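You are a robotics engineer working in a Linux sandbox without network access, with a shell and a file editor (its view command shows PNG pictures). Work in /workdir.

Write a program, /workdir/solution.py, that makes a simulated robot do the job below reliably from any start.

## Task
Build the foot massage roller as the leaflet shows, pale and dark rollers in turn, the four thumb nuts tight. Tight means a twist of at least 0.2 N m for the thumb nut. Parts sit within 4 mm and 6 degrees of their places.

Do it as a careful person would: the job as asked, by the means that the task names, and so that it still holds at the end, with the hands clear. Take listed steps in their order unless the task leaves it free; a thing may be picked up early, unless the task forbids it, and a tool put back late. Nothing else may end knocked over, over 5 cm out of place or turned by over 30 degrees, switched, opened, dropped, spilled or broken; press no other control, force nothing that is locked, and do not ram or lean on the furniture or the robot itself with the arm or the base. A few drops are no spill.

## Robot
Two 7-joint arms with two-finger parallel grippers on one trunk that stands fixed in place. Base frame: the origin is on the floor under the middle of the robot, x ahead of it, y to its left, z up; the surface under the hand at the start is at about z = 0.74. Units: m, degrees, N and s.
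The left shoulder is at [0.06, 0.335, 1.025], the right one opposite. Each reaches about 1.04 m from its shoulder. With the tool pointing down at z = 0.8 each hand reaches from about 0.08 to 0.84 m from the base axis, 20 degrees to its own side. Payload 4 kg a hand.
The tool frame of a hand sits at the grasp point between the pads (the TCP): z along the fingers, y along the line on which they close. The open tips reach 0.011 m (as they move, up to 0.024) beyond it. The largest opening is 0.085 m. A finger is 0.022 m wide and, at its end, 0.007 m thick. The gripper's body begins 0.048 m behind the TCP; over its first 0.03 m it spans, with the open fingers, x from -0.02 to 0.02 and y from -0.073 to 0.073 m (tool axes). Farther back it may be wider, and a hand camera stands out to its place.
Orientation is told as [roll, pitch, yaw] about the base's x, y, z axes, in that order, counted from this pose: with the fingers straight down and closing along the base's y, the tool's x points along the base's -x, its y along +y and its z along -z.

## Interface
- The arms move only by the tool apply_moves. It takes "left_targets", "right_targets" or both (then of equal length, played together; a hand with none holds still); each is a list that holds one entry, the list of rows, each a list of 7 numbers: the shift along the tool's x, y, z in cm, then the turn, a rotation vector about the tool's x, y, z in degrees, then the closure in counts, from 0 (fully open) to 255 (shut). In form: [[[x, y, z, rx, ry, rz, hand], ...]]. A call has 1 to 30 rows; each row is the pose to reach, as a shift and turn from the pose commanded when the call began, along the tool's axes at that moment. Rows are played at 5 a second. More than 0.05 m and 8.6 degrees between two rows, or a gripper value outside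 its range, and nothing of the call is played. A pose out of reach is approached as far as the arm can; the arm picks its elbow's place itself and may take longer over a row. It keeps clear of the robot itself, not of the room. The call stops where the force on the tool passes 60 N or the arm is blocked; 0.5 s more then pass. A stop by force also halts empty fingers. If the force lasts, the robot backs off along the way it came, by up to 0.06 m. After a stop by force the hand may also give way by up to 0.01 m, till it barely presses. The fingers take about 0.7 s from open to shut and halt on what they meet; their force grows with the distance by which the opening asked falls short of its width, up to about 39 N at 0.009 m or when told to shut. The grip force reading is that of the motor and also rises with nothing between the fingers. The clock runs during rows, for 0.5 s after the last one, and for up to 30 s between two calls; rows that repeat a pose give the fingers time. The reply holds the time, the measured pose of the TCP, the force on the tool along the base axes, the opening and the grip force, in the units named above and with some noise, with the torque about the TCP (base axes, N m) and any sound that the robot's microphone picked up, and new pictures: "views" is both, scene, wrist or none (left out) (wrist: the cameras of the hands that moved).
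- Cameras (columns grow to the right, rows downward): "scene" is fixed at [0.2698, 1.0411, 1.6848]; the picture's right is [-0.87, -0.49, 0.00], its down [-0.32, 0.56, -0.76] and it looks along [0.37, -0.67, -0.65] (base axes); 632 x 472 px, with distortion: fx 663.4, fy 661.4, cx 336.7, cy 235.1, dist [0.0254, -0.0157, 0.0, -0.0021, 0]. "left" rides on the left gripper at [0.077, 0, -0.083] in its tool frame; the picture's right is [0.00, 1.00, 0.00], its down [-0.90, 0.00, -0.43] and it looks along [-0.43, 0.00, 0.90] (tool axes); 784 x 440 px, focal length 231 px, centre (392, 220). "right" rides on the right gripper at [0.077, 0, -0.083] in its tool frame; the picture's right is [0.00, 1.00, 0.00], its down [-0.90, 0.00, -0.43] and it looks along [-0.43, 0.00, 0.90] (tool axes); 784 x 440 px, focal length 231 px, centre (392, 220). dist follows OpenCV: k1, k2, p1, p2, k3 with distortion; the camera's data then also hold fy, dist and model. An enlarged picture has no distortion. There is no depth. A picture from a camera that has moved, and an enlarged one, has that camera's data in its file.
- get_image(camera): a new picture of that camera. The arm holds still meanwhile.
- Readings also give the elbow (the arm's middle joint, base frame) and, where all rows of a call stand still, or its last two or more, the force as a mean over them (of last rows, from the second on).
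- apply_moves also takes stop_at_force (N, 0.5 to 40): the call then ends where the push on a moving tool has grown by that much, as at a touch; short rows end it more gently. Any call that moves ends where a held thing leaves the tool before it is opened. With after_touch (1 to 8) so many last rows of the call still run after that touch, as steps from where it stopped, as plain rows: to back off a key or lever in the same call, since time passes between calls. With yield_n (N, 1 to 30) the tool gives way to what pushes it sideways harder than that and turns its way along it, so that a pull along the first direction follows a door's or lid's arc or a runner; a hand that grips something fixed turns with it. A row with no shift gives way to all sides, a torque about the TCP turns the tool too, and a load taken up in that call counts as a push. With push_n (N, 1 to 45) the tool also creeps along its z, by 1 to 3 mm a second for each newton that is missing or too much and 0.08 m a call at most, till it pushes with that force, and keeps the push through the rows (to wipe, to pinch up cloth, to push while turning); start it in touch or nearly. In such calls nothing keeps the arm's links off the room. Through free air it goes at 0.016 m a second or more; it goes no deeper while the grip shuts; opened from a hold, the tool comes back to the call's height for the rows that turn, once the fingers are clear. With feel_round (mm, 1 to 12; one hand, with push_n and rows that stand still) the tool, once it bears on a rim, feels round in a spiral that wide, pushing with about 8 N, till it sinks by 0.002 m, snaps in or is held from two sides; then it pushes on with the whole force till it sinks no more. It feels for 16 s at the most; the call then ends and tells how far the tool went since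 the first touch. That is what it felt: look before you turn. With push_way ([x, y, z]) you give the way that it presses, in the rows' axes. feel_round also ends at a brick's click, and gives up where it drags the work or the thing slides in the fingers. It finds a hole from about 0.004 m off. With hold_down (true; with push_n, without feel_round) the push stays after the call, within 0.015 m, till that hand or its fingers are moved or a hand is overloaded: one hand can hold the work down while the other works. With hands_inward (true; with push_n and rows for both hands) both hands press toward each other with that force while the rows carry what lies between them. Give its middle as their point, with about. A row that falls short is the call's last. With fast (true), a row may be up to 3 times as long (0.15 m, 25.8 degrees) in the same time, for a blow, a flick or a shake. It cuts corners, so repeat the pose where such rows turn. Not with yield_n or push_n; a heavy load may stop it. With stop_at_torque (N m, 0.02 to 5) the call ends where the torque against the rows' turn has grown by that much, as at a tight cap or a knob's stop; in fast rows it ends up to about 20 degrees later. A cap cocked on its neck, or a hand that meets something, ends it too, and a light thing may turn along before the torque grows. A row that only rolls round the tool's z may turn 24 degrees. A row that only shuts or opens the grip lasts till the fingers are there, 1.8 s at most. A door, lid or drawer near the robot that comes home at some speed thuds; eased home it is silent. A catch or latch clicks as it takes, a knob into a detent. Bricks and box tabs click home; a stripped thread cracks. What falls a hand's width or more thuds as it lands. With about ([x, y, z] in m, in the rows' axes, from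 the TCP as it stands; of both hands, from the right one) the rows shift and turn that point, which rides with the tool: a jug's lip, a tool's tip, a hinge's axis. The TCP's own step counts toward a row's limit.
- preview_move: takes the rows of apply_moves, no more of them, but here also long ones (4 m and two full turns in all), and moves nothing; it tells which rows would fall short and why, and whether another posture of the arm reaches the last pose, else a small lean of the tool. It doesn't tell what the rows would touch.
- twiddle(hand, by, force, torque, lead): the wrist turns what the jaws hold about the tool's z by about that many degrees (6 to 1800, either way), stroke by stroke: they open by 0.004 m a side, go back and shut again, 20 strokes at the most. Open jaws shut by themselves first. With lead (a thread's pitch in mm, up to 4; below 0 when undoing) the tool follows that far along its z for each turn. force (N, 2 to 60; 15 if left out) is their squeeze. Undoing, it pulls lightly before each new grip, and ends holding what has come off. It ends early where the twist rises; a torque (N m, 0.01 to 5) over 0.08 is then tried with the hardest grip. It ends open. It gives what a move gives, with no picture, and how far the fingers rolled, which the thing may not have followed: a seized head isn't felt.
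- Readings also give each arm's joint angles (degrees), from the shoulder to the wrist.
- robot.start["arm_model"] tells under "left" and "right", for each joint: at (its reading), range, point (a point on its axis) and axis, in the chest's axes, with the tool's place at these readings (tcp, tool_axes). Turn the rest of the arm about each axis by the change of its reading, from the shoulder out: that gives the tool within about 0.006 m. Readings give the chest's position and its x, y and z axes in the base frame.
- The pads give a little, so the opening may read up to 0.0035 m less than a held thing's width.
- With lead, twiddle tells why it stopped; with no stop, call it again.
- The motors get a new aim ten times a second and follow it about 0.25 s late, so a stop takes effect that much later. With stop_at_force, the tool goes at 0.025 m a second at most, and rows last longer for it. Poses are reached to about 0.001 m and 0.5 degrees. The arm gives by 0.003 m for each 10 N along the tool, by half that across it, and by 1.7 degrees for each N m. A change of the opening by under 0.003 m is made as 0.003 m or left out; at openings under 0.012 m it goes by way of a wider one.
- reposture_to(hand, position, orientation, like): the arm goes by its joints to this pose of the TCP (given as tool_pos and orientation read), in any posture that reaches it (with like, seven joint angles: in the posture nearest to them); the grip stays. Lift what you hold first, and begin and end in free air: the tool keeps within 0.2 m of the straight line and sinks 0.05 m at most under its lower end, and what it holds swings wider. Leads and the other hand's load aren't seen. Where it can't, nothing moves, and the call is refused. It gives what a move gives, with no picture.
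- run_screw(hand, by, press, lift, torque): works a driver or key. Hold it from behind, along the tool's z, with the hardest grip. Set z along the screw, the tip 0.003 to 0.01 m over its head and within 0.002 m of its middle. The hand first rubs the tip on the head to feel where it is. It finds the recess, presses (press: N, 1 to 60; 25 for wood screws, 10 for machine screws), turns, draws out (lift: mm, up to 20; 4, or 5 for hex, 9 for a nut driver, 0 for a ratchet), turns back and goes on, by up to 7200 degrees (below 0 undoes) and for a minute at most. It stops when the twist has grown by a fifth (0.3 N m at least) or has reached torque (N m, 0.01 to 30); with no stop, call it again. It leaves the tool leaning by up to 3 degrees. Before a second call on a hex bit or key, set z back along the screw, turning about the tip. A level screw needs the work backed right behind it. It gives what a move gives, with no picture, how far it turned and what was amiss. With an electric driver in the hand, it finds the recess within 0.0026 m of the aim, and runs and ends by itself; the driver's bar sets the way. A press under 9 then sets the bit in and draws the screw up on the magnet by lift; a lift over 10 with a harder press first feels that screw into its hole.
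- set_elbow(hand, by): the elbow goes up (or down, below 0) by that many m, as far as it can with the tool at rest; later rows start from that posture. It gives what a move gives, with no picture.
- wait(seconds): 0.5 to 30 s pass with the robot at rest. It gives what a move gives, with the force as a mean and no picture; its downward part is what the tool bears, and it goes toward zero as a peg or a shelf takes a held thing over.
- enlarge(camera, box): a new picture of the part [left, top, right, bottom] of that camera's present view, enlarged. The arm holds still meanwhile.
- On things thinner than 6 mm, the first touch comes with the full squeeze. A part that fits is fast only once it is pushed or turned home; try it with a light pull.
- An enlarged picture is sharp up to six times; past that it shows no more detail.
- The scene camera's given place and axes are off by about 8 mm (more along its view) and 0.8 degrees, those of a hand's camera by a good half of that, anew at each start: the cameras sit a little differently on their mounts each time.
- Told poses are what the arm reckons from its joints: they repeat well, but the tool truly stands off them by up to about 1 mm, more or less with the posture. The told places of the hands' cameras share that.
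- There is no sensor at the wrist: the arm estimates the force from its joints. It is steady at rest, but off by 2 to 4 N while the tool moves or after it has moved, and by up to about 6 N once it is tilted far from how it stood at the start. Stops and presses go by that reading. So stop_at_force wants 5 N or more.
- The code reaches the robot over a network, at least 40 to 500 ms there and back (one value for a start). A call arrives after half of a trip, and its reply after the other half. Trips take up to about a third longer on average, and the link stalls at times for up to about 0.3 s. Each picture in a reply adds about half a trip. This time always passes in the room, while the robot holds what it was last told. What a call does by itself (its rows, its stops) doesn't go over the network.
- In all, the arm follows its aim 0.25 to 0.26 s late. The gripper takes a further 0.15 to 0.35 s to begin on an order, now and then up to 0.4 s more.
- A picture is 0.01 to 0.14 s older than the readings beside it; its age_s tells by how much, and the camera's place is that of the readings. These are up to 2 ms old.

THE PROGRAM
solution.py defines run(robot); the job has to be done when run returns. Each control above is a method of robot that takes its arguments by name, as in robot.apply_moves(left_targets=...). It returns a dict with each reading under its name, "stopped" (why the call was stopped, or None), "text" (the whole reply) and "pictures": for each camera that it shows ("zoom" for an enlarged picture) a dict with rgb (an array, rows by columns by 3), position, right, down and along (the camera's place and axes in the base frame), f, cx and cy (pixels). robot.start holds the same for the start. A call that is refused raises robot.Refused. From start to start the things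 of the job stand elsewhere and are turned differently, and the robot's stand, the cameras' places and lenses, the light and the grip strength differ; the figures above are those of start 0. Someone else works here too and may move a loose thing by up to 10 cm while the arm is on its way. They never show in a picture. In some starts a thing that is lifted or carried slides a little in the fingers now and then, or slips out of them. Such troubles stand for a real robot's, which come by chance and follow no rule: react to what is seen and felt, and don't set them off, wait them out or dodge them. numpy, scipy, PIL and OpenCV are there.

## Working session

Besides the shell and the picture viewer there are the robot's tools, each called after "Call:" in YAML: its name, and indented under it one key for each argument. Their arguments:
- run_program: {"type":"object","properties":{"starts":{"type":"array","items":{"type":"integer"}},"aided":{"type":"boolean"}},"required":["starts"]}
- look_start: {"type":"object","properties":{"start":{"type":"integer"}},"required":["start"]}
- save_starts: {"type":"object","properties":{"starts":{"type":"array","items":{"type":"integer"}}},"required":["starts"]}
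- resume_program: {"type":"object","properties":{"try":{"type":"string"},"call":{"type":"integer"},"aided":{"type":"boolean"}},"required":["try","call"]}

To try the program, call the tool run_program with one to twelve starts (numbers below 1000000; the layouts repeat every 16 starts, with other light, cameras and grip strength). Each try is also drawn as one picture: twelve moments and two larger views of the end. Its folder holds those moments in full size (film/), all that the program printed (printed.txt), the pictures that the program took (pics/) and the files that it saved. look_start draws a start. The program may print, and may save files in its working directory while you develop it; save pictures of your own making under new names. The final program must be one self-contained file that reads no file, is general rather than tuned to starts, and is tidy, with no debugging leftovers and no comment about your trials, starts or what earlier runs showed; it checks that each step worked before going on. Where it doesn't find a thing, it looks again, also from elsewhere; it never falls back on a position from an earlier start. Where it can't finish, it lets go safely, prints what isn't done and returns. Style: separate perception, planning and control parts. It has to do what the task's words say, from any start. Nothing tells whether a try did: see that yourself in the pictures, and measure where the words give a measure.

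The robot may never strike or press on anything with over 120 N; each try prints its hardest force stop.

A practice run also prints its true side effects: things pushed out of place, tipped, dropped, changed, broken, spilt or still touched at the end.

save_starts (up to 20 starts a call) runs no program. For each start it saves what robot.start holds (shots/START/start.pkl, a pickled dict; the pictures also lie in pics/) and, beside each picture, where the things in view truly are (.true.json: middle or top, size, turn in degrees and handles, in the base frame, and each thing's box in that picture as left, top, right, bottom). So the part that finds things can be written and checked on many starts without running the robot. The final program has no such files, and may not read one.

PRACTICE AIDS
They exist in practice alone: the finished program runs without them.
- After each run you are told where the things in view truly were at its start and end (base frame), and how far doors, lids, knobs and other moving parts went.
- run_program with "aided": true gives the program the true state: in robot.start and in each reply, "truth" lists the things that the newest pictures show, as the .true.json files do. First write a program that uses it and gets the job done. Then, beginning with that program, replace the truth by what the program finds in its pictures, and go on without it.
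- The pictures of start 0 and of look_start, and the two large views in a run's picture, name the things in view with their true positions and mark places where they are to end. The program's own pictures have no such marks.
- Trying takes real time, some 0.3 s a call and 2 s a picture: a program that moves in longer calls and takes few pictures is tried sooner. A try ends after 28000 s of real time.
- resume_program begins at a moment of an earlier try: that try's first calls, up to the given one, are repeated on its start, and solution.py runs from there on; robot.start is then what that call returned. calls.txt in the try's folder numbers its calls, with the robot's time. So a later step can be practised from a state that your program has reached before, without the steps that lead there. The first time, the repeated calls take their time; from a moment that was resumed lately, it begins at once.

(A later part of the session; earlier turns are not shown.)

Call:
run_program:
  starts: [226,227,228,229,230,231,232,233,234,235,236,237]

```text
start 226: the program ran to its end; ended at 1775 s after 619 calls; force stops 0; side effects: none; picture: runs/048_start226/film.png
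truly, at the start (base frame, m): roller base middle [0.801, 0.067, 0.775], turned -93.0 degrees; notched bar middle [0.716, 0.252, 0.755], turned 3.0 degrees; top rail middle [0.783, 0.382, 0.746], turned -1.0 degrees; notched bar middle [0.709, 0.316, 0.755], turned -7.0 degrees; top rail middle [0.745, 0.483, 0.746], turned -1.0 degrees; ribbed roller middle [0.752, -0.16, 0.762], turned -89.0 degrees; studded roller middle [0.755, -0.31, 0.762], turned -89.0 degrees; ribbed roller middle [0.753, -0.21, 0.762], turned -89.0 degrees; studded roller middle [0.755, -0.36, 0.762], turned -89.0 degrees; ribbed roller middle [0.754, -0.26, 0.762], turned -89.0 degrees; thumb nut middle [0.668, 0.07, 0.747], turned -172.0 degrees; thumb nut middle [0.676, -0.025, 0.747], turned 175.0 degrees; thumb nut middle [0.616, 0.017, 0.747], turned 154.0 degrees; thumb nut middle [0.612, -0.054, 0.747], turned -148.0 degrees
truly, at the end (base frame, m): roller base middle [0.65, 0.049, 0.775], turned -90.0 degrees; notched bar middle [0.711, 0.049, 0.773], turned -90.0 degrees; top rail middle [0.711, 0.049, 0.794], turned -90.0 degrees; notched bar middle [0.59, 0.05, 0.773], turned -90.0 degrees; top rail middle [0.591, 0.049, 0.794], turned -91.0 degrees; ribbed roller middle [0.651, 0.15, 0.782], turned -91.0 degrees; studded roller middle [0.651, 0.1, 0.782], turned -90.0 degrees; ribbed roller middle [0.651, 0.05, 0.782], turned -90.0 degrees; studded roller middle [0.651, 0.0, 0.782], turned -90.0 degrees; ribbed roller middle [0.65, -0.05, 0.782], turned -90.0 degrees; thumb nut middle [0.711, 0.177, 0.807], turned 106.0 degrees; thumb nut middle [0.71, -0.079, 0.807], turned -165.0 degrees; thumb nut middle [0.591, 0.178, 0.807], turned 11.0 degrees; thumb nut middle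 [0.59, -0.078, 0.807], turned -111.0 degrees; roller rest middle [0.754, -0.26, 0.746], turned -89.0 degrees
The foot massage roller is built.

start 227: the program ran to its end; ended at 1805 s after 675 calls; force stops 0; side effects: none; picture: runs/048_start227/film.png
truly, at the start (base frame, m): roller base middle [0.759, 0.071, 0.775], turned -97.0 degrees; notched bar middle [0.704, 0.268, 0.755], turned 4.0 degrees; top rail middle [0.738, 0.372, 0.746], turned 2.0 degrees; notched bar middle [0.73, 0.315, 0.755], turned 0.0 degrees; top rail middle [0.678, 0.437, 0.746], turned 8.0 degrees; ribbed roller middle [0.694, -0.156, 0.762], turned -88.0 degrees; studded roller middle [0.699, -0.305, 0.762], turned -88.0 degrees; ribbed roller middle [0.696, -0.205, 0.762], turned -88.0 degrees; studded roller middle [0.7, -0.355, 0.762], turned -88.0 degrees; ribbed roller middle [0.697, -0.255, 0.762], turned -88.0 degrees; thumb nut middle [0.565, 0.129, 0.747], turned 149.0 degrees; thumb nut middle [0.617, 0.139, 0.747], turned -159.0 degrees; thumb nut middle [0.604, 0.03, 0.747], turned 157.0 degrees; thumb nut middle [0.61, -0.029, 0.747], turned -168.0 degrees; roller rest middle [0.697, -0.255, 0.746], turned -88.0 degrees
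truly, at the end (base frame, m): roller base middle [0.65, 0.06, 0.775], turned -90.0 degrees; notched bar middle [0.711, 0.06, 0.773], turned -90.0 degrees; top rail middle [0.711, 0.059, 0.794], turned -90.0 degrees; notched bar middle [0.591, 0.061, 0.773], turned -91.0 degrees; top rail middle [0.591, 0.06, 0.794], turned -90.0 degrees; ribbed roller middle [0.652, 0.161, 0.782], turned -91.0 degrees; studded roller middle [0.65, 0.111, 0.782], turned -90.0 degrees; ribbed roller middle [0.651, 0.06, 0.782], turned -90.0 degrees; studded roller middle [0.651, 0.011, 0.782], turned -91.0 degrees; ribbed roller middle [0.649, -0.04, 0.782], turned -91.0 degrees; thumb nut middle [0.591, 0.188, 0.807], turned 50.0 degrees; thumb nut middle [0.711, 0.187, 0.807], turned 127.0 degrees; thumb nut middle [0.589, -0.068, 0.807], turned -173.0 degrees; thumb nut middle [0.709, -0.069, 0.807], turned -138.0 degrees; roller rest middle [0.697, -0.255, 0.746], turned -88.0 degrees
near bar: the bar part slipped out
dark roller in notch 2: the dark part slipped out
near rail: the rail part slipped out
near rail: the rail part slipped out
The foot massage roller is built.

start 228: the program ran to its end; ended at 1726 s after 672 calls; force stops 0; side effects: none; picture: runs/048_start228/film.png
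truly, at the start (base frame, m): roller base middle [0.761, 0.058, 0.775], turned -95.0 degrees; notched bar middle [0.68, 0.267, 0.755], turned 3.0 degrees; top rail middle [0.756, 0.387, 0.746], turned 1.0 degrees; notched bar middle [0.72, 0.319, 0.755], turned 2.0 degrees; top rail middle [0.75, 0.448, 0.746], turned 2.0 degrees; ribbed roller middle [0.665, -0.182, 0.762], turned -83.0 degrees; studded roller middle [0.684, -0.331, 0.762], turned -83.0 degrees; ribbed roller middle [0.671, -0.232, 0.762], turned -83.0 degrees; studded roller middle [0.69, -0.381, 0.762], turned -83.0 degrees; ribbed roller middle [0.677, -0.282, 0.762], turned -83.0 degrees; thumb nut middle [0.569, 0.062, 0.747], turned 171.0 degrees; thumb nut middle [0.63, 0.131, 0.747], turned -171.0 degrees; thumb nut middle [0.624, 0.017, 0.747], turned -176.0 degrees; thumb nut middle [0.628, -0.091, 0.747], turned 162.0 degrees; roller rest middle [0.677, -0.282, 0.746], turned -83.0 degrees
truly, at the end (base frame, m): roller base middle [0.663, 0.031, 0.775], turned -91.0 degrees; notched bar middle [0.723, 0.03, 0.773], turned -91.0 degrees; top rail middle [0.722, 0.029, 0.794], turned -91.0 degrees; notched bar middle [0.603, 0.03, 0.773], turned -90.0 degrees; top rail middle [0.603, 0.03, 0.794], turned -90.0 degrees; ribbed roller middle [0.663, 0.131, 0.782], turned -90.0 degrees; studded roller middle [0.664, 0.08, 0.782], turned -89.0 degrees; ribbed roller middle [0.662, 0.03, 0.782], turned -90.0 degrees; studded roller middle [0.663, -0.02, 0.782], turned -90.0 degrees; ribbed roller middle [0.662, -0.069, 0.782], turned -90.0 degrees; thumb nut middle [0.604, 0.159, 0.807], turned 97.0 degrees; thumb nut middle [0.724, 0.158, 0.807], turned 122.0 degrees; thumb nut middle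 [0.602, -0.097, 0.807], turned -147.0 degrees; thumb nut middle [0.722, -0.098, 0.807], turned 167.0 degrees; roller rest middle [0.677, -0.282, 0.746], turned -83.0 degrees
far bar: the nut part slipped out
far bar: the nut part slipped out
The foot massage roller is built.

start 229: the program ran to its end; ended at 2066 s after 729 calls; force stops 0; side effects: none; picture: runs/048_start229/film.png
truly, at the start (base frame, m): roller base middle [0.795, 0.071, 0.775], turned -102.0 degrees; notched bar middle [0.75, 0.263, 0.755], turned 1.0 degrees; top rail middle [0.77, 0.366, 0.746], turned 2.0 degrees; notched bar middle [0.703, 0.305, 0.755], turned 0.0 degrees; top rail middle [0.736, 0.453, 0.746], turned 11.0 degrees; ribbed roller middle [0.708, -0.159, 0.762], turned -75.0 degrees; studded roller middle [0.746, -0.304, 0.762], turned -75.0 degrees; ribbed roller middle [0.721, -0.208, 0.762], turned -75.0 degrees; studded roller middle [0.759, -0.353, 0.762], turned -75.0 degrees; ribbed roller middle [0.733, -0.256, 0.762], turned -75.0 degrees; thumb nut middle [0.626, 0.203, 0.747], turned 156.0 degrees; thumb nut middle [0.643, 0.134, 0.747], turned -163.0 degrees; thumb nut middle [0.608, 0.019, 0.747], turned -163.0 degrees; thumb nut middle [0.563, 0.077, 0.747], turned 164.0 degrees; roller rest middle [0.733, -0.256, 0.746], turned -75.0 degrees
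truly, at the end (base frame, m): roller base middle [0.65, 0.059, 0.775], turned -90.0 degrees; notched bar middle [0.71, 0.058, 0.773], turned -90.0 degrees; top rail middle [0.71, 0.058, 0.794], turned -90.0 degrees; notched bar middle [0.59, 0.06, 0.773], turned -90.0 degrees; top rail middle [0.591, 0.059, 0.794], turned -90.0 degrees; ribbed roller middle [0.65, 0.16, 0.782], turned -91.0 degrees; studded roller middle [0.65, 0.109, 0.782], turned -90.0 degrees; ribbed roller middle [0.65, 0.059, 0.782], turned -91.0 degrees; studded roller middle [0.649, 0.009, 0.782], turned -90.0 degrees; ribbed roller middle [0.65, -0.041, 0.782], turned -91.0 degrees; thumb nut middle [0.59, -0.069, 0.807], turned 103.0 degrees; thumb nut middle [0.711, 0.187, 0.807], turned 104.0 degrees; thumb nut middle [0.71, -0.069, 0.807], turned -137.0 degrees; thumb nut middle [0.591, 0.187, 0.807], turned 75.0 degrees; roller rest middle [0.733, -0.256, 0.746], turned -75.0 degrees
far left nut: the nut part slipped out
near right nut: the nut part slipped out
near right nut: the nut part slipped out
near right nut: the nut part slipped out
The foot massage roller is built.

start 230: the program ran to its end; ended at 1830 s after 645 calls; force stops 0; side effects: none; picture: runs/048_start230/film.png
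truly, at the start (base frame, m): roller base middle [0.795, 0.033, 0.775], turned -97.0 degrees; notched bar middle [0.67, 0.23, 0.755], turned 3.0 degrees; top rail middle [0.734, 0.345, 0.746], turned -5.0 degrees; notched bar middle [0.776, 0.282, 0.755], turned -1.0 degrees; top rail middle [0.814, 0.413, 0.746], turned -2.0 degrees; ribbed roller middle [0.64, -0.202, 0.762], turned -68.0 degrees; studded roller middle [0.695, -0.341, 0.762], turned -68.0 degrees; ribbed roller middle [0.658, -0.248, 0.762], turned -68.0 degrees; studded roller middle [0.714, -0.388, 0.762], turned -68.0 degrees; ribbed roller middle [0.677, -0.295, 0.762], turned -68.0 degrees; thumb nut middle [0.646, 0.141, 0.747], turned 177.0 degrees; thumb nut middle [0.586, 0.125, 0.747], turned -168.0 degrees; thumb nut middle [0.665, 0.013, 0.747], turned -169.0 degrees; thumb nut middle [0.591, -0.002, 0.747], turned 143.0 degrees; roller rest middle [0.677, -0.295, 0.746], turned -68.0 degrees
truly, at the end (base frame, m): roller base middle [0.659, 0.03, 0.775], turned -90.0 degrees; notched bar middle [0.719, 0.03, 0.773], turned -90.0 degrees; top rail middle [0.72, 0.029, 0.794], turned -90.0 degrees; notched bar middle [0.6, 0.03, 0.773], turned -90.0 degrees; top rail middle [0.6, 0.03, 0.794], turned -90.0 degrees; ribbed roller middle [0.66, 0.13, 0.782], turned -90.0 degrees; studded roller middle [0.659, 0.08, 0.782], turned -90.0 degrees; ribbed roller middle [0.659, 0.03, 0.782], turned -90.0 degrees; studded roller middle [0.66, -0.02, 0.782], turned -91.0 degrees; ribbed roller middle [0.659, -0.07, 0.782], turned -90.0 degrees; thumb nut middle [0.6, 0.158, 0.807], turned 89.0 degrees; thumb nut middle [0.72, 0.158, 0.807], turned 105.0 degrees; thumb nut middle [0.718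, -0.098, 0.807], turned -139.0 degrees; thumb nut middle [0.598, -0.098, 0.807], turned 170.0 degrees; roller rest middle [0.677, -0.295, 0.746], turned -68.0 degrees
pale roller in notch 3: the pale part slipped out
The foot massage roller is built.

start 231: the program ran to its end; ended at 2143 s after 886 calls; force stops 0; side effects: none; picture: runs/048_start231/film.png
truly, at the start (base frame, m): roller base middle [0.797, 0.047, 0.775], turned -110.0 degrees; notched bar middle [0.756, 0.253, 0.755], turned -5.0 degrees; top rail middle [0.741, 0.394, 0.746], turned 1.0 degrees; notched bar middle [0.715, 0.317, 0.755], turned 0.0 degrees; top rail middle [0.81, 0.465, 0.746], turned -3.0 degrees; ribbed roller middle [0.737, -0.185, 0.762], turned -98.0 degrees; studded roller middle [0.715, -0.333, 0.762], turned -98.0 degrees; ribbed roller middle [0.73, -0.234, 0.762], turned -98.0 degrees; studded roller middle [0.708, -0.383, 0.762], turned -98.0 degrees; ribbed roller middle [0.722, -0.284, 0.762], turned -98.0 degrees; thumb nut middle [0.606, 0.134, 0.747], turned -168.0 degrees; thumb nut middle [0.566, 0.057, 0.747], turned -175.0 degrees; thumb nut middle [0.62, 0.084, 0.747], turned -157.0 degrees; thumb nut middle [0.63, -0.066, 0.747], turned 179.0 degrees; roller rest middle [0.722, -0.284, 0.746], turned -98.0 degrees
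truly, at the end (base frame, m): roller base middle [0.66, 0.029, 0.775], turned -91.0 degrees; notched bar middle [0.72, 0.029, 0.773], turned -91.0 degrees; top rail middle [0.721, 0.028, 0.794], turned -91.0 degrees; notched bar middle [0.599, 0.029, 0.773], turned -91.0 degrees; top rail middle [0.6, 0.029, 0.794], turned -91.0 degrees; ribbed roller middle [0.661, 0.13, 0.782], turned -90.0 degrees; studded roller middle [0.661, 0.079, 0.782], turned -91.0 degrees; ribbed roller middle [0.659, 0.029, 0.782], turned -90.0 degrees; studded roller middle [0.659, -0.021, 0.782], turned -91.0 degrees; ribbed roller middle [0.658, -0.071, 0.782], turned -90.0 degrees; thumb nut middle [0.721, 0.157, 0.807], turned 127.0 degrees; thumb nut middle [0.601, 0.158, 0.807], turned 103.0 degrees; thumb nut middle [0.598, -0.098, 0.807], turned -109.0 degrees; thumb nut middle [0.718, -0.099, 0.807], turned -146.0 degrees; roller rest middle [0.722, -0.284, 0.746], turned -98.0 degrees
far left nut: the nut part slipped out
The foot massage roller is built.

start 232: the program ran to its end; ended at 1758 s after 622 calls; force stops 0; side effects: none; picture: runs/048_start232/film.png
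truly, at the start (base frame, m): roller base middle [0.783, 0.033, 0.775], turned -90.0 degrees; notched bar middle [0.686, 0.224, 0.755], turned -4.0 degrees; top rail middle [0.713, 0.368, 0.746], turned 1.0 degrees; notched bar middle [0.708, 0.312, 0.755], turned -2.0 degrees; top rail middle [0.671, 0.461, 0.746], turned -17.0 degrees; ribbed roller middle [0.758, -0.177, 0.762], turned -83.0 degrees; studded roller middle [0.775, -0.326, 0.762], turned -83.0 degrees; ribbed roller middle [0.764, -0.227, 0.762], turned -83.0 degrees; studded roller middle [0.781, -0.376, 0.762], turned -83.0 degrees; ribbed roller middle [0.77, -0.277, 0.762], turned -83.0 degrees; thumb nut middle [0.599, 0.162, 0.747], turned 171.0 degrees; thumb nut middle [0.599, 0.07, 0.747], turned 147.0 degrees; thumb nut middle [0.625, -0.092, 0.747], turned 172.0 degrees; thumb nut middle [0.584, -0.037, 0.747], turned -161.0 degrees
truly, at the end (base frame, m): roller base middle [0.657, 0.031, 0.775], turned -90.0 degrees; notched bar middle [0.718, 0.03, 0.773], turned -90.0 degrees; top rail middle [0.718, 0.03, 0.794], turned -90.0 degrees; notched bar middle [0.598, 0.032, 0.773], turned -90.0 degrees; top rail middle [0.597, 0.031, 0.794], turned -90.0 degrees; ribbed roller middle [0.657, 0.131, 0.782], turned -91.0 degrees; studded roller middle [0.658, 0.081, 0.782], turned -90.0 degrees; ribbed roller middle [0.657, 0.031, 0.782], turned -91.0 degrees; studded roller middle [0.659, -0.019, 0.782], turned -90.0 degrees; ribbed roller middle [0.658, -0.068, 0.782], turned -91.0 degrees; thumb nut middle [0.717, 0.159, 0.807], turned 95.0 degrees; thumb nut middle [0.597, 0.159, 0.807], turned 53.0 degrees; thumb nut middle [0.718, -0.097, 0.807], turned 139.0 degrees; thumb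 nut middle [0.598, -0.097, 0.807], turned -136.0 degrees; roller rest middle [0.77, -0.277, 0.746], turned -83.0 degrees
The foot massage roller is built.

start 233: the program ran to its end; ended at 2347 s after 879 calls; force stops 0; side effects: none; picture: runs/048_start233/film.png
truly, at the start (base frame, m): roller base middle [0.747, 0.033, 0.775], turned -85.0 degrees; notched bar middle [0.718, 0.24, 0.755], turned -11.0 degrees; top rail middle [0.8, 0.39, 0.746], turned 1.0 degrees; notched bar middle [0.768, 0.325, 0.755], turned -4.0 degrees; top rail middle [0.776, 0.468, 0.746], turned 3.0 degrees; ribbed roller middle [0.746, -0.186, 0.762], turned -92.0 degrees; studded roller middle [0.742, -0.336, 0.762], turned -92.0 degrees; ribbed roller middle [0.745, -0.236, 0.762], turned -92.0 degrees; studded roller middle [0.74, -0.386, 0.762], turned -92.0 degrees; ribbed roller middle [0.743, -0.286, 0.762], turned -92.0 degrees; thumb nut middle [0.558, 0.041, 0.747], turned 173.0 degrees; thumb nut middle [0.588, 0.094, 0.747], turned 173.0 degrees; thumb nut middle [0.629, 0.02, 0.747], turned 168.0 degrees; thumb nut middle [0.629, -0.067, 0.747], turned 179.0 degrees; roller rest middle [0.743, -0.286, 0.746], turned -92.0 degrees
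truly, at the end (base frame, m): roller base middle [0.66, 0.03, 0.775], turned -90.0 degrees; notched bar middle [0.721, 0.03, 0.773], turned -90.0 degrees; top rail middle [0.721, 0.03, 0.794], turned -90.0 degrees; notched bar middle [0.601, 0.029, 0.773], turned -90.0 degrees; top rail middle [0.6, 0.029, 0.794], turned -90.0 degrees; ribbed roller middle [0.66, 0.129, 0.782], turned -90.0 degrees; studded roller middle [0.661, 0.079, 0.782], turned -90.0 degrees; ribbed roller middle [0.66, 0.03, 0.782], turned -90.0 degrees; studded roller middle [0.662, -0.02, 0.782], turned -90.0 degrees; ribbed roller middle [0.661, -0.071, 0.782], turned -89.0 degrees; thumb nut middle [0.6, 0.158, 0.807], turned 85.0 degrees; thumb nut middle [0.72, 0.158, 0.807], turned 80.0 degrees; thumb nut middle [0.601, -0.098, 0.807], turned -160.0 degrees; thumb nut middle [0.721, -0.098, 0.807], turned -166.0 degrees; roller rest middle [0.743, -0.286, 0.746], turned -92.0 degrees
near rail: the rail part slipped out
The foot massage roller is built.

start 234: the program ran to its end; ended at 1622 s after 616 calls; force stops 0; side effects: none; picture: runs/048_start234/film.png
truly, at the start (base frame, m): roller base middle [0.738, 0.033, 0.775], turned -82.0 degrees; notched bar middle [0.74, 0.247, 0.755], turned -11.0 degrees; top rail middle [0.722, 0.389, 0.746], turned 0.0 degrees; notched bar middle [0.719, 0.324, 0.755], turned 4.0 degrees; top rail middle [0.75, 0.459, 0.746], turned -13.0 degrees; ribbed roller middle [0.781, -0.17, 0.762], turned -93.0 degrees; studded roller middle [0.773, -0.32, 0.762], turned -93.0 degrees; ribbed roller middle [0.778, -0.22, 0.762], turned -93.0 degrees; studded roller middle [0.77, -0.37, 0.762], turned -93.0 degrees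; ribbed roller middle [0.775, -0.27, 0.762], turned -93.0 degrees; thumb nut middle [0.575, 0.161, 0.747], turned 169.0 degrees; thumb nut middle [0.597, 0.063, 0.747], turned -175.0 degrees; thumb nut middle [0.6, 0.01, 0.747], turned -179.0 degrees; thumb nut middle [0.549, 0.044, 0.747], turned -175.0 degrees; roller rest middle [0.775, -0.27, 0.746], turned -93.0 degrees
truly, at the end (base frame, m): roller base middle [0.659, 0.03, 0.775], turned -90.0 degrees; notched bar middle [0.72, 0.03, 0.773], turned -90.0 degrees; top rail middle [0.72, 0.031, 0.794], turned -90.0 degrees; notched bar middle [0.6, 0.029, 0.773], turned -90.0 degrees; top rail middle [0.6, 0.029, 0.794], turned -90.0 degrees; ribbed roller middle [0.658, 0.13, 0.782], turned -90.0 degrees; studded roller middle [0.659, 0.08, 0.782], turned -90.0 degrees; ribbed roller middle [0.659, 0.029, 0.782], turned -90.0 degrees; studded roller middle [0.659, -0.02, 0.782], turned -90.0 degrees; ribbed roller middle [0.659, -0.07, 0.782], turned -90.0 degrees; thumb nut middle [0.719, 0.158, 0.807], turned 96.0 degrees; thumb nut middle [0.599, 0.158, 0.807], turned 97.0 degrees; thumb nut middle [0.72, -0.098, 0.807], turned -148.0 degrees; thumb nut middle [0.6, -0.098, 0.807], turned -116.0 degrees; roller rest middle [0.775, -0.27, 0.746], turned -93.0 degrees
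The foot massage roller is built.

start 235: the program ran to its end; ended at 2081 s after 975 calls; force stops 0; side effects: none; picture: runs/048_start235/film.png
truly, at the start (base frame, m): roller base middle [0.78, 0.067, 0.775], turned -84.0 degrees; notched bar middle [0.741, 0.266, 0.755], turned 2.0 degrees; top rail middle [0.742, 0.38, 0.746], turned -2.0 degrees; notched bar middle [0.697, 0.315, 0.755], turned 0.0 degrees; top rail middle [0.805, 0.443, 0.746], turned -7.0 degrees; ribbed roller middle [0.714, -0.157, 0.762], turned -120.0 degrees; studded roller middle [0.64, -0.287, 0.762], turned -120.0 degrees; ribbed roller middle [0.69, -0.2, 0.762], turned -120.0 degrees; studded roller middle [0.616, -0.33, 0.762], turned -120.0 degrees; ribbed roller middle [0.665, -0.243, 0.762], turned -120.0 degrees; thumb nut middle [0.577, 0.164, 0.747], turned -158.0 degrees; thumb nut middle [0.607, 0.089, 0.747], turned -155.0 degrees; thumb nut middle [0.662, 0.048, 0.747], turned 176.0 degrees; thumb nut middle [0.579, 0.003, 0.747], turned 169.0 degrees; roller rest middle [0.665, -0.243, 0.746], turned -120.0 degrees
truly, at the end (base frame, m): roller base middle [0.649, 0.059, 0.775], turned -91.0 degrees; notched bar middle [0.71, 0.058, 0.773], turned -91.0 degrees; top rail middle [0.71, 0.058, 0.794], turned -91.0 degrees; notched bar middle [0.589, 0.06, 0.773], turned -91.0 degrees; top rail middle [0.59, 0.06, 0.794], turned -91.0 degrees; ribbed roller middle [0.651, 0.159, 0.782], turned -90.0 degrees; studded roller middle [0.65, 0.108, 0.782], turned -91.0 degrees; ribbed roller middle [0.649, 0.058, 0.782], turned -91.0 degrees; studded roller middle [0.648, 0.009, 0.782], turned -91.0 degrees; ribbed roller middle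 [0.647, -0.041, 0.782], turned -91.0 degrees; thumb nut middle [0.712, 0.186, 0.807], turned 127.0 degrees; thumb nut middle [0.592, 0.188, 0.807], turned 118.0 degrees; thumb nut middle [0.707, -0.07, 0.807], turned -113.0 degrees; thumb nut middle [0.587, -0.068, 0.807], turned -162.0 degrees; roller rest middle [0.665, -0.243, 0.746], turned -120.0 degrees
far right nut: the far right nut does not sit in its place
The foot massage roller is built.

start 236: the program ran to its end; ended at 1673 s after 632 calls; force stops 0; side effects: none; picture: runs/048_start236/film.png
truly, at the start (base frame, m): roller base middle [0.758, 0.054, 0.775], turned -85.0 degrees; notched bar middle [0.778, 0.274, 0.755], turned -1.0 degrees; top rail middle [0.836, 0.384, 0.746], turned -3.0 degrees; notched bar middle [0.686, 0.324, 0.755], turned -1.0 degrees; top rail middle [0.715, 0.483, 0.746], turned -14.0 degrees; ribbed roller middle [0.717, -0.216, 0.762], turned -115.0 degrees; studded roller middle [0.653, -0.352, 0.762], turned -115.0 degrees; ribbed roller middle [0.696, -0.262, 0.762], turned -115.0 degrees; studded roller middle [0.632, -0.397, 0.762], turned -115.0 degrees; ribbed roller middle [0.674, -0.307, 0.762], turned -115.0 degrees; thumb nut middle [0.592, 0.13, 0.747], turned -162.0 degrees; thumb nut middle [0.569, 0.043, 0.747], turned -175.0 degrees; thumb nut middle [0.632, 0.018, 0.747], turned 174.0 degrees; thumb nut middle [0.572, -0.032, 0.747], turned 155.0 degrees; roller rest middle [0.674, -0.307, 0.746], turned -115.0 degrees
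truly, at the end (base frame, m): roller base middle [0.658, 0.03, 0.775], turned -90.0 degrees; notched bar middle [0.719, 0.031, 0.773], turned -90.0 degrees; top rail middle [0.719, 0.03, 0.794], turned -90.0 degrees; notched bar middle [0.598, 0.03, 0.773], turned -90.0 degrees; top rail middle [0.598, 0.029, 0.794], turned -90.0 degrees; ribbed roller middle [0.658, 0.131, 0.782], turned -89.0 degrees; studded roller middle [0.659, 0.081, 0.782], turned -90.0 degrees; ribbed roller middle [0.658, 0.03, 0.782], turned -89.0 degrees; studded roller middle [0.658, -0.019, 0.782], turned -90.0 degrees; ribbed roller middle [0.658, -0.069, 0.782], turned -89.0 degrees; thumb nut middle [0.718, 0.158, 0.807], turned 112.0 degrees; thumb nut middle [0.598, 0.158, 0.807], turned 101.0 degrees; thumb nut middle [0.719, -0.098, 0.807], turned 149.0 degrees; thumb nut middle [0.599, -0.098, 0.807], turned -173.0 degrees; roller rest middle [0.674, -0.307, 0.746], turned -115.0 degrees
far right nut: the nut part is not where it was
The foot massage roller is built.

start 237: the program ran to its end; ended at 1606 s after 634 calls; force stops 0; side effects: none; picture: runs/048_start237/film.png
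truly, at the start (base frame, m): roller base middle [0.76, 0.051, 0.775], turned -97.0 degrees; notched bar middle [0.725, 0.246, 0.755], turned 1.0 degrees; top rail middle [0.698, 0.383, 0.746], turned 0.0 degrees; notched bar middle [0.794, 0.325, 0.755], turned 2.0 degrees; top rail middle [0.67, 0.473, 0.746], turned 5.0 degrees; ribbed roller middle [0.686, -0.177, 0.762], turned -69.0 degrees; studded roller middle [0.739, -0.317, 0.762], turned -69.0 degrees; ribbed roller middle [0.704, -0.224, 0.762], turned -69.0 degrees; studded roller middle [0.757, -0.364, 0.762], turned -69.0 degrees; ribbed roller middle [0.722, -0.271, 0.762], turned -69.0 degrees; thumb nut middle [0.547, 0.097, 0.747], turned 152.0 degrees; thumb nut middle [0.607, 0.082, 0.747], turned -154.0 degrees; thumb nut middle [0.609, 0.031, 0.747], turned 169.0 degrees; thumb nut middle [0.616, -0.067, 0.747], turned 167.0 degrees; roller rest middle [0.722, -0.271, 0.746], turned -69.0 degrees
truly, at the end (base frame, m): roller base middle [0.659, 0.028, 0.775], turned -90.0 degrees; notched bar middle [0.72, 0.029, 0.773], turned -90.0 degrees; top rail middle [0.72, 0.029, 0.794], turned -90.0 degrees; notched bar middle [0.599, 0.029, 0.773], turned -90.0 degrees; top rail middle [0.6, 0.028, 0.794], turned -90.0 degrees; ribbed roller middle [0.659, 0.129, 0.782], turned -90.0 degrees; studded roller middle [0.66, 0.079, 0.782], turned -90.0 degrees; ribbed roller middle [0.659, 0.028, 0.782], turned -90.0 degrees; studded roller middle [0.66, -0.021, 0.782], turned -90.0 degrees; ribbed roller middle [0.658, -0.071, 0.782], turned -90.0 degrees; thumb nut middle [0.72, 0.156, 0.807], turned 33.0 degrees; thumb nut middle [0.6, 0.157, 0.807], turned 103.0 degrees; thumb nut middle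 [0.599, -0.099, 0.807], turned -104.0 degrees; thumb nut middle [0.719, -0.1, 0.807], turned -165.0 degrees; roller rest middle [0.722, -0.271, 0.746], turned -69.0 degrees
far bar: the bar part is not where it was
The foot massage roller is built.
```

```bash
cd /workdir; ls runs/048_start235; grep -n -i "twiddle" runs/048_start235/calls.txt | cut -c1-220
```

```text
calls.txt
film
film.png
pics
printed.txt
solution.py
304:304 604.3 s twiddle
320:320 681.5 s twiddle
336:336 764.4 s twiddle
450:450 964.2 s twiddle
466:466 1043.4 s twiddle
482:482 1135.9 s twiddle
599:599 1346.6 s twiddle
616:616 1432.1 s twiddle
633:633 1491.9 s twiddle
735:735 1631.0 s twiddle
845:845 1827.8 s twiddle
862:862 1914.7 s twiddle
879:879 1955.3 s twiddle
```

View /workdir/runs/048_start235/film.png

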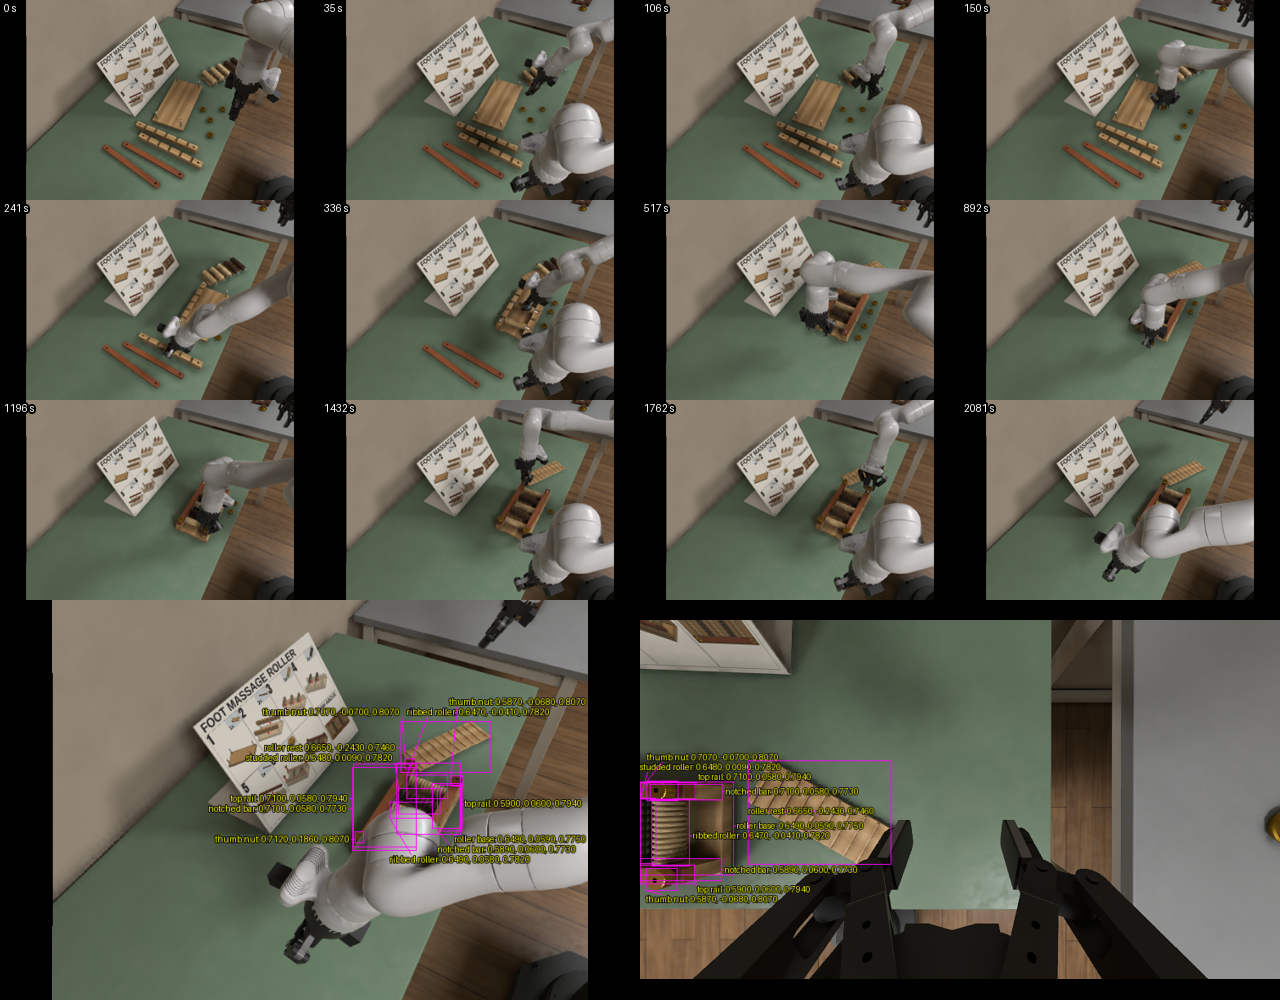

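```bash
cd /workdir
cmp solution.py tmp/final_v2.py && echo same
```

```text
same
```

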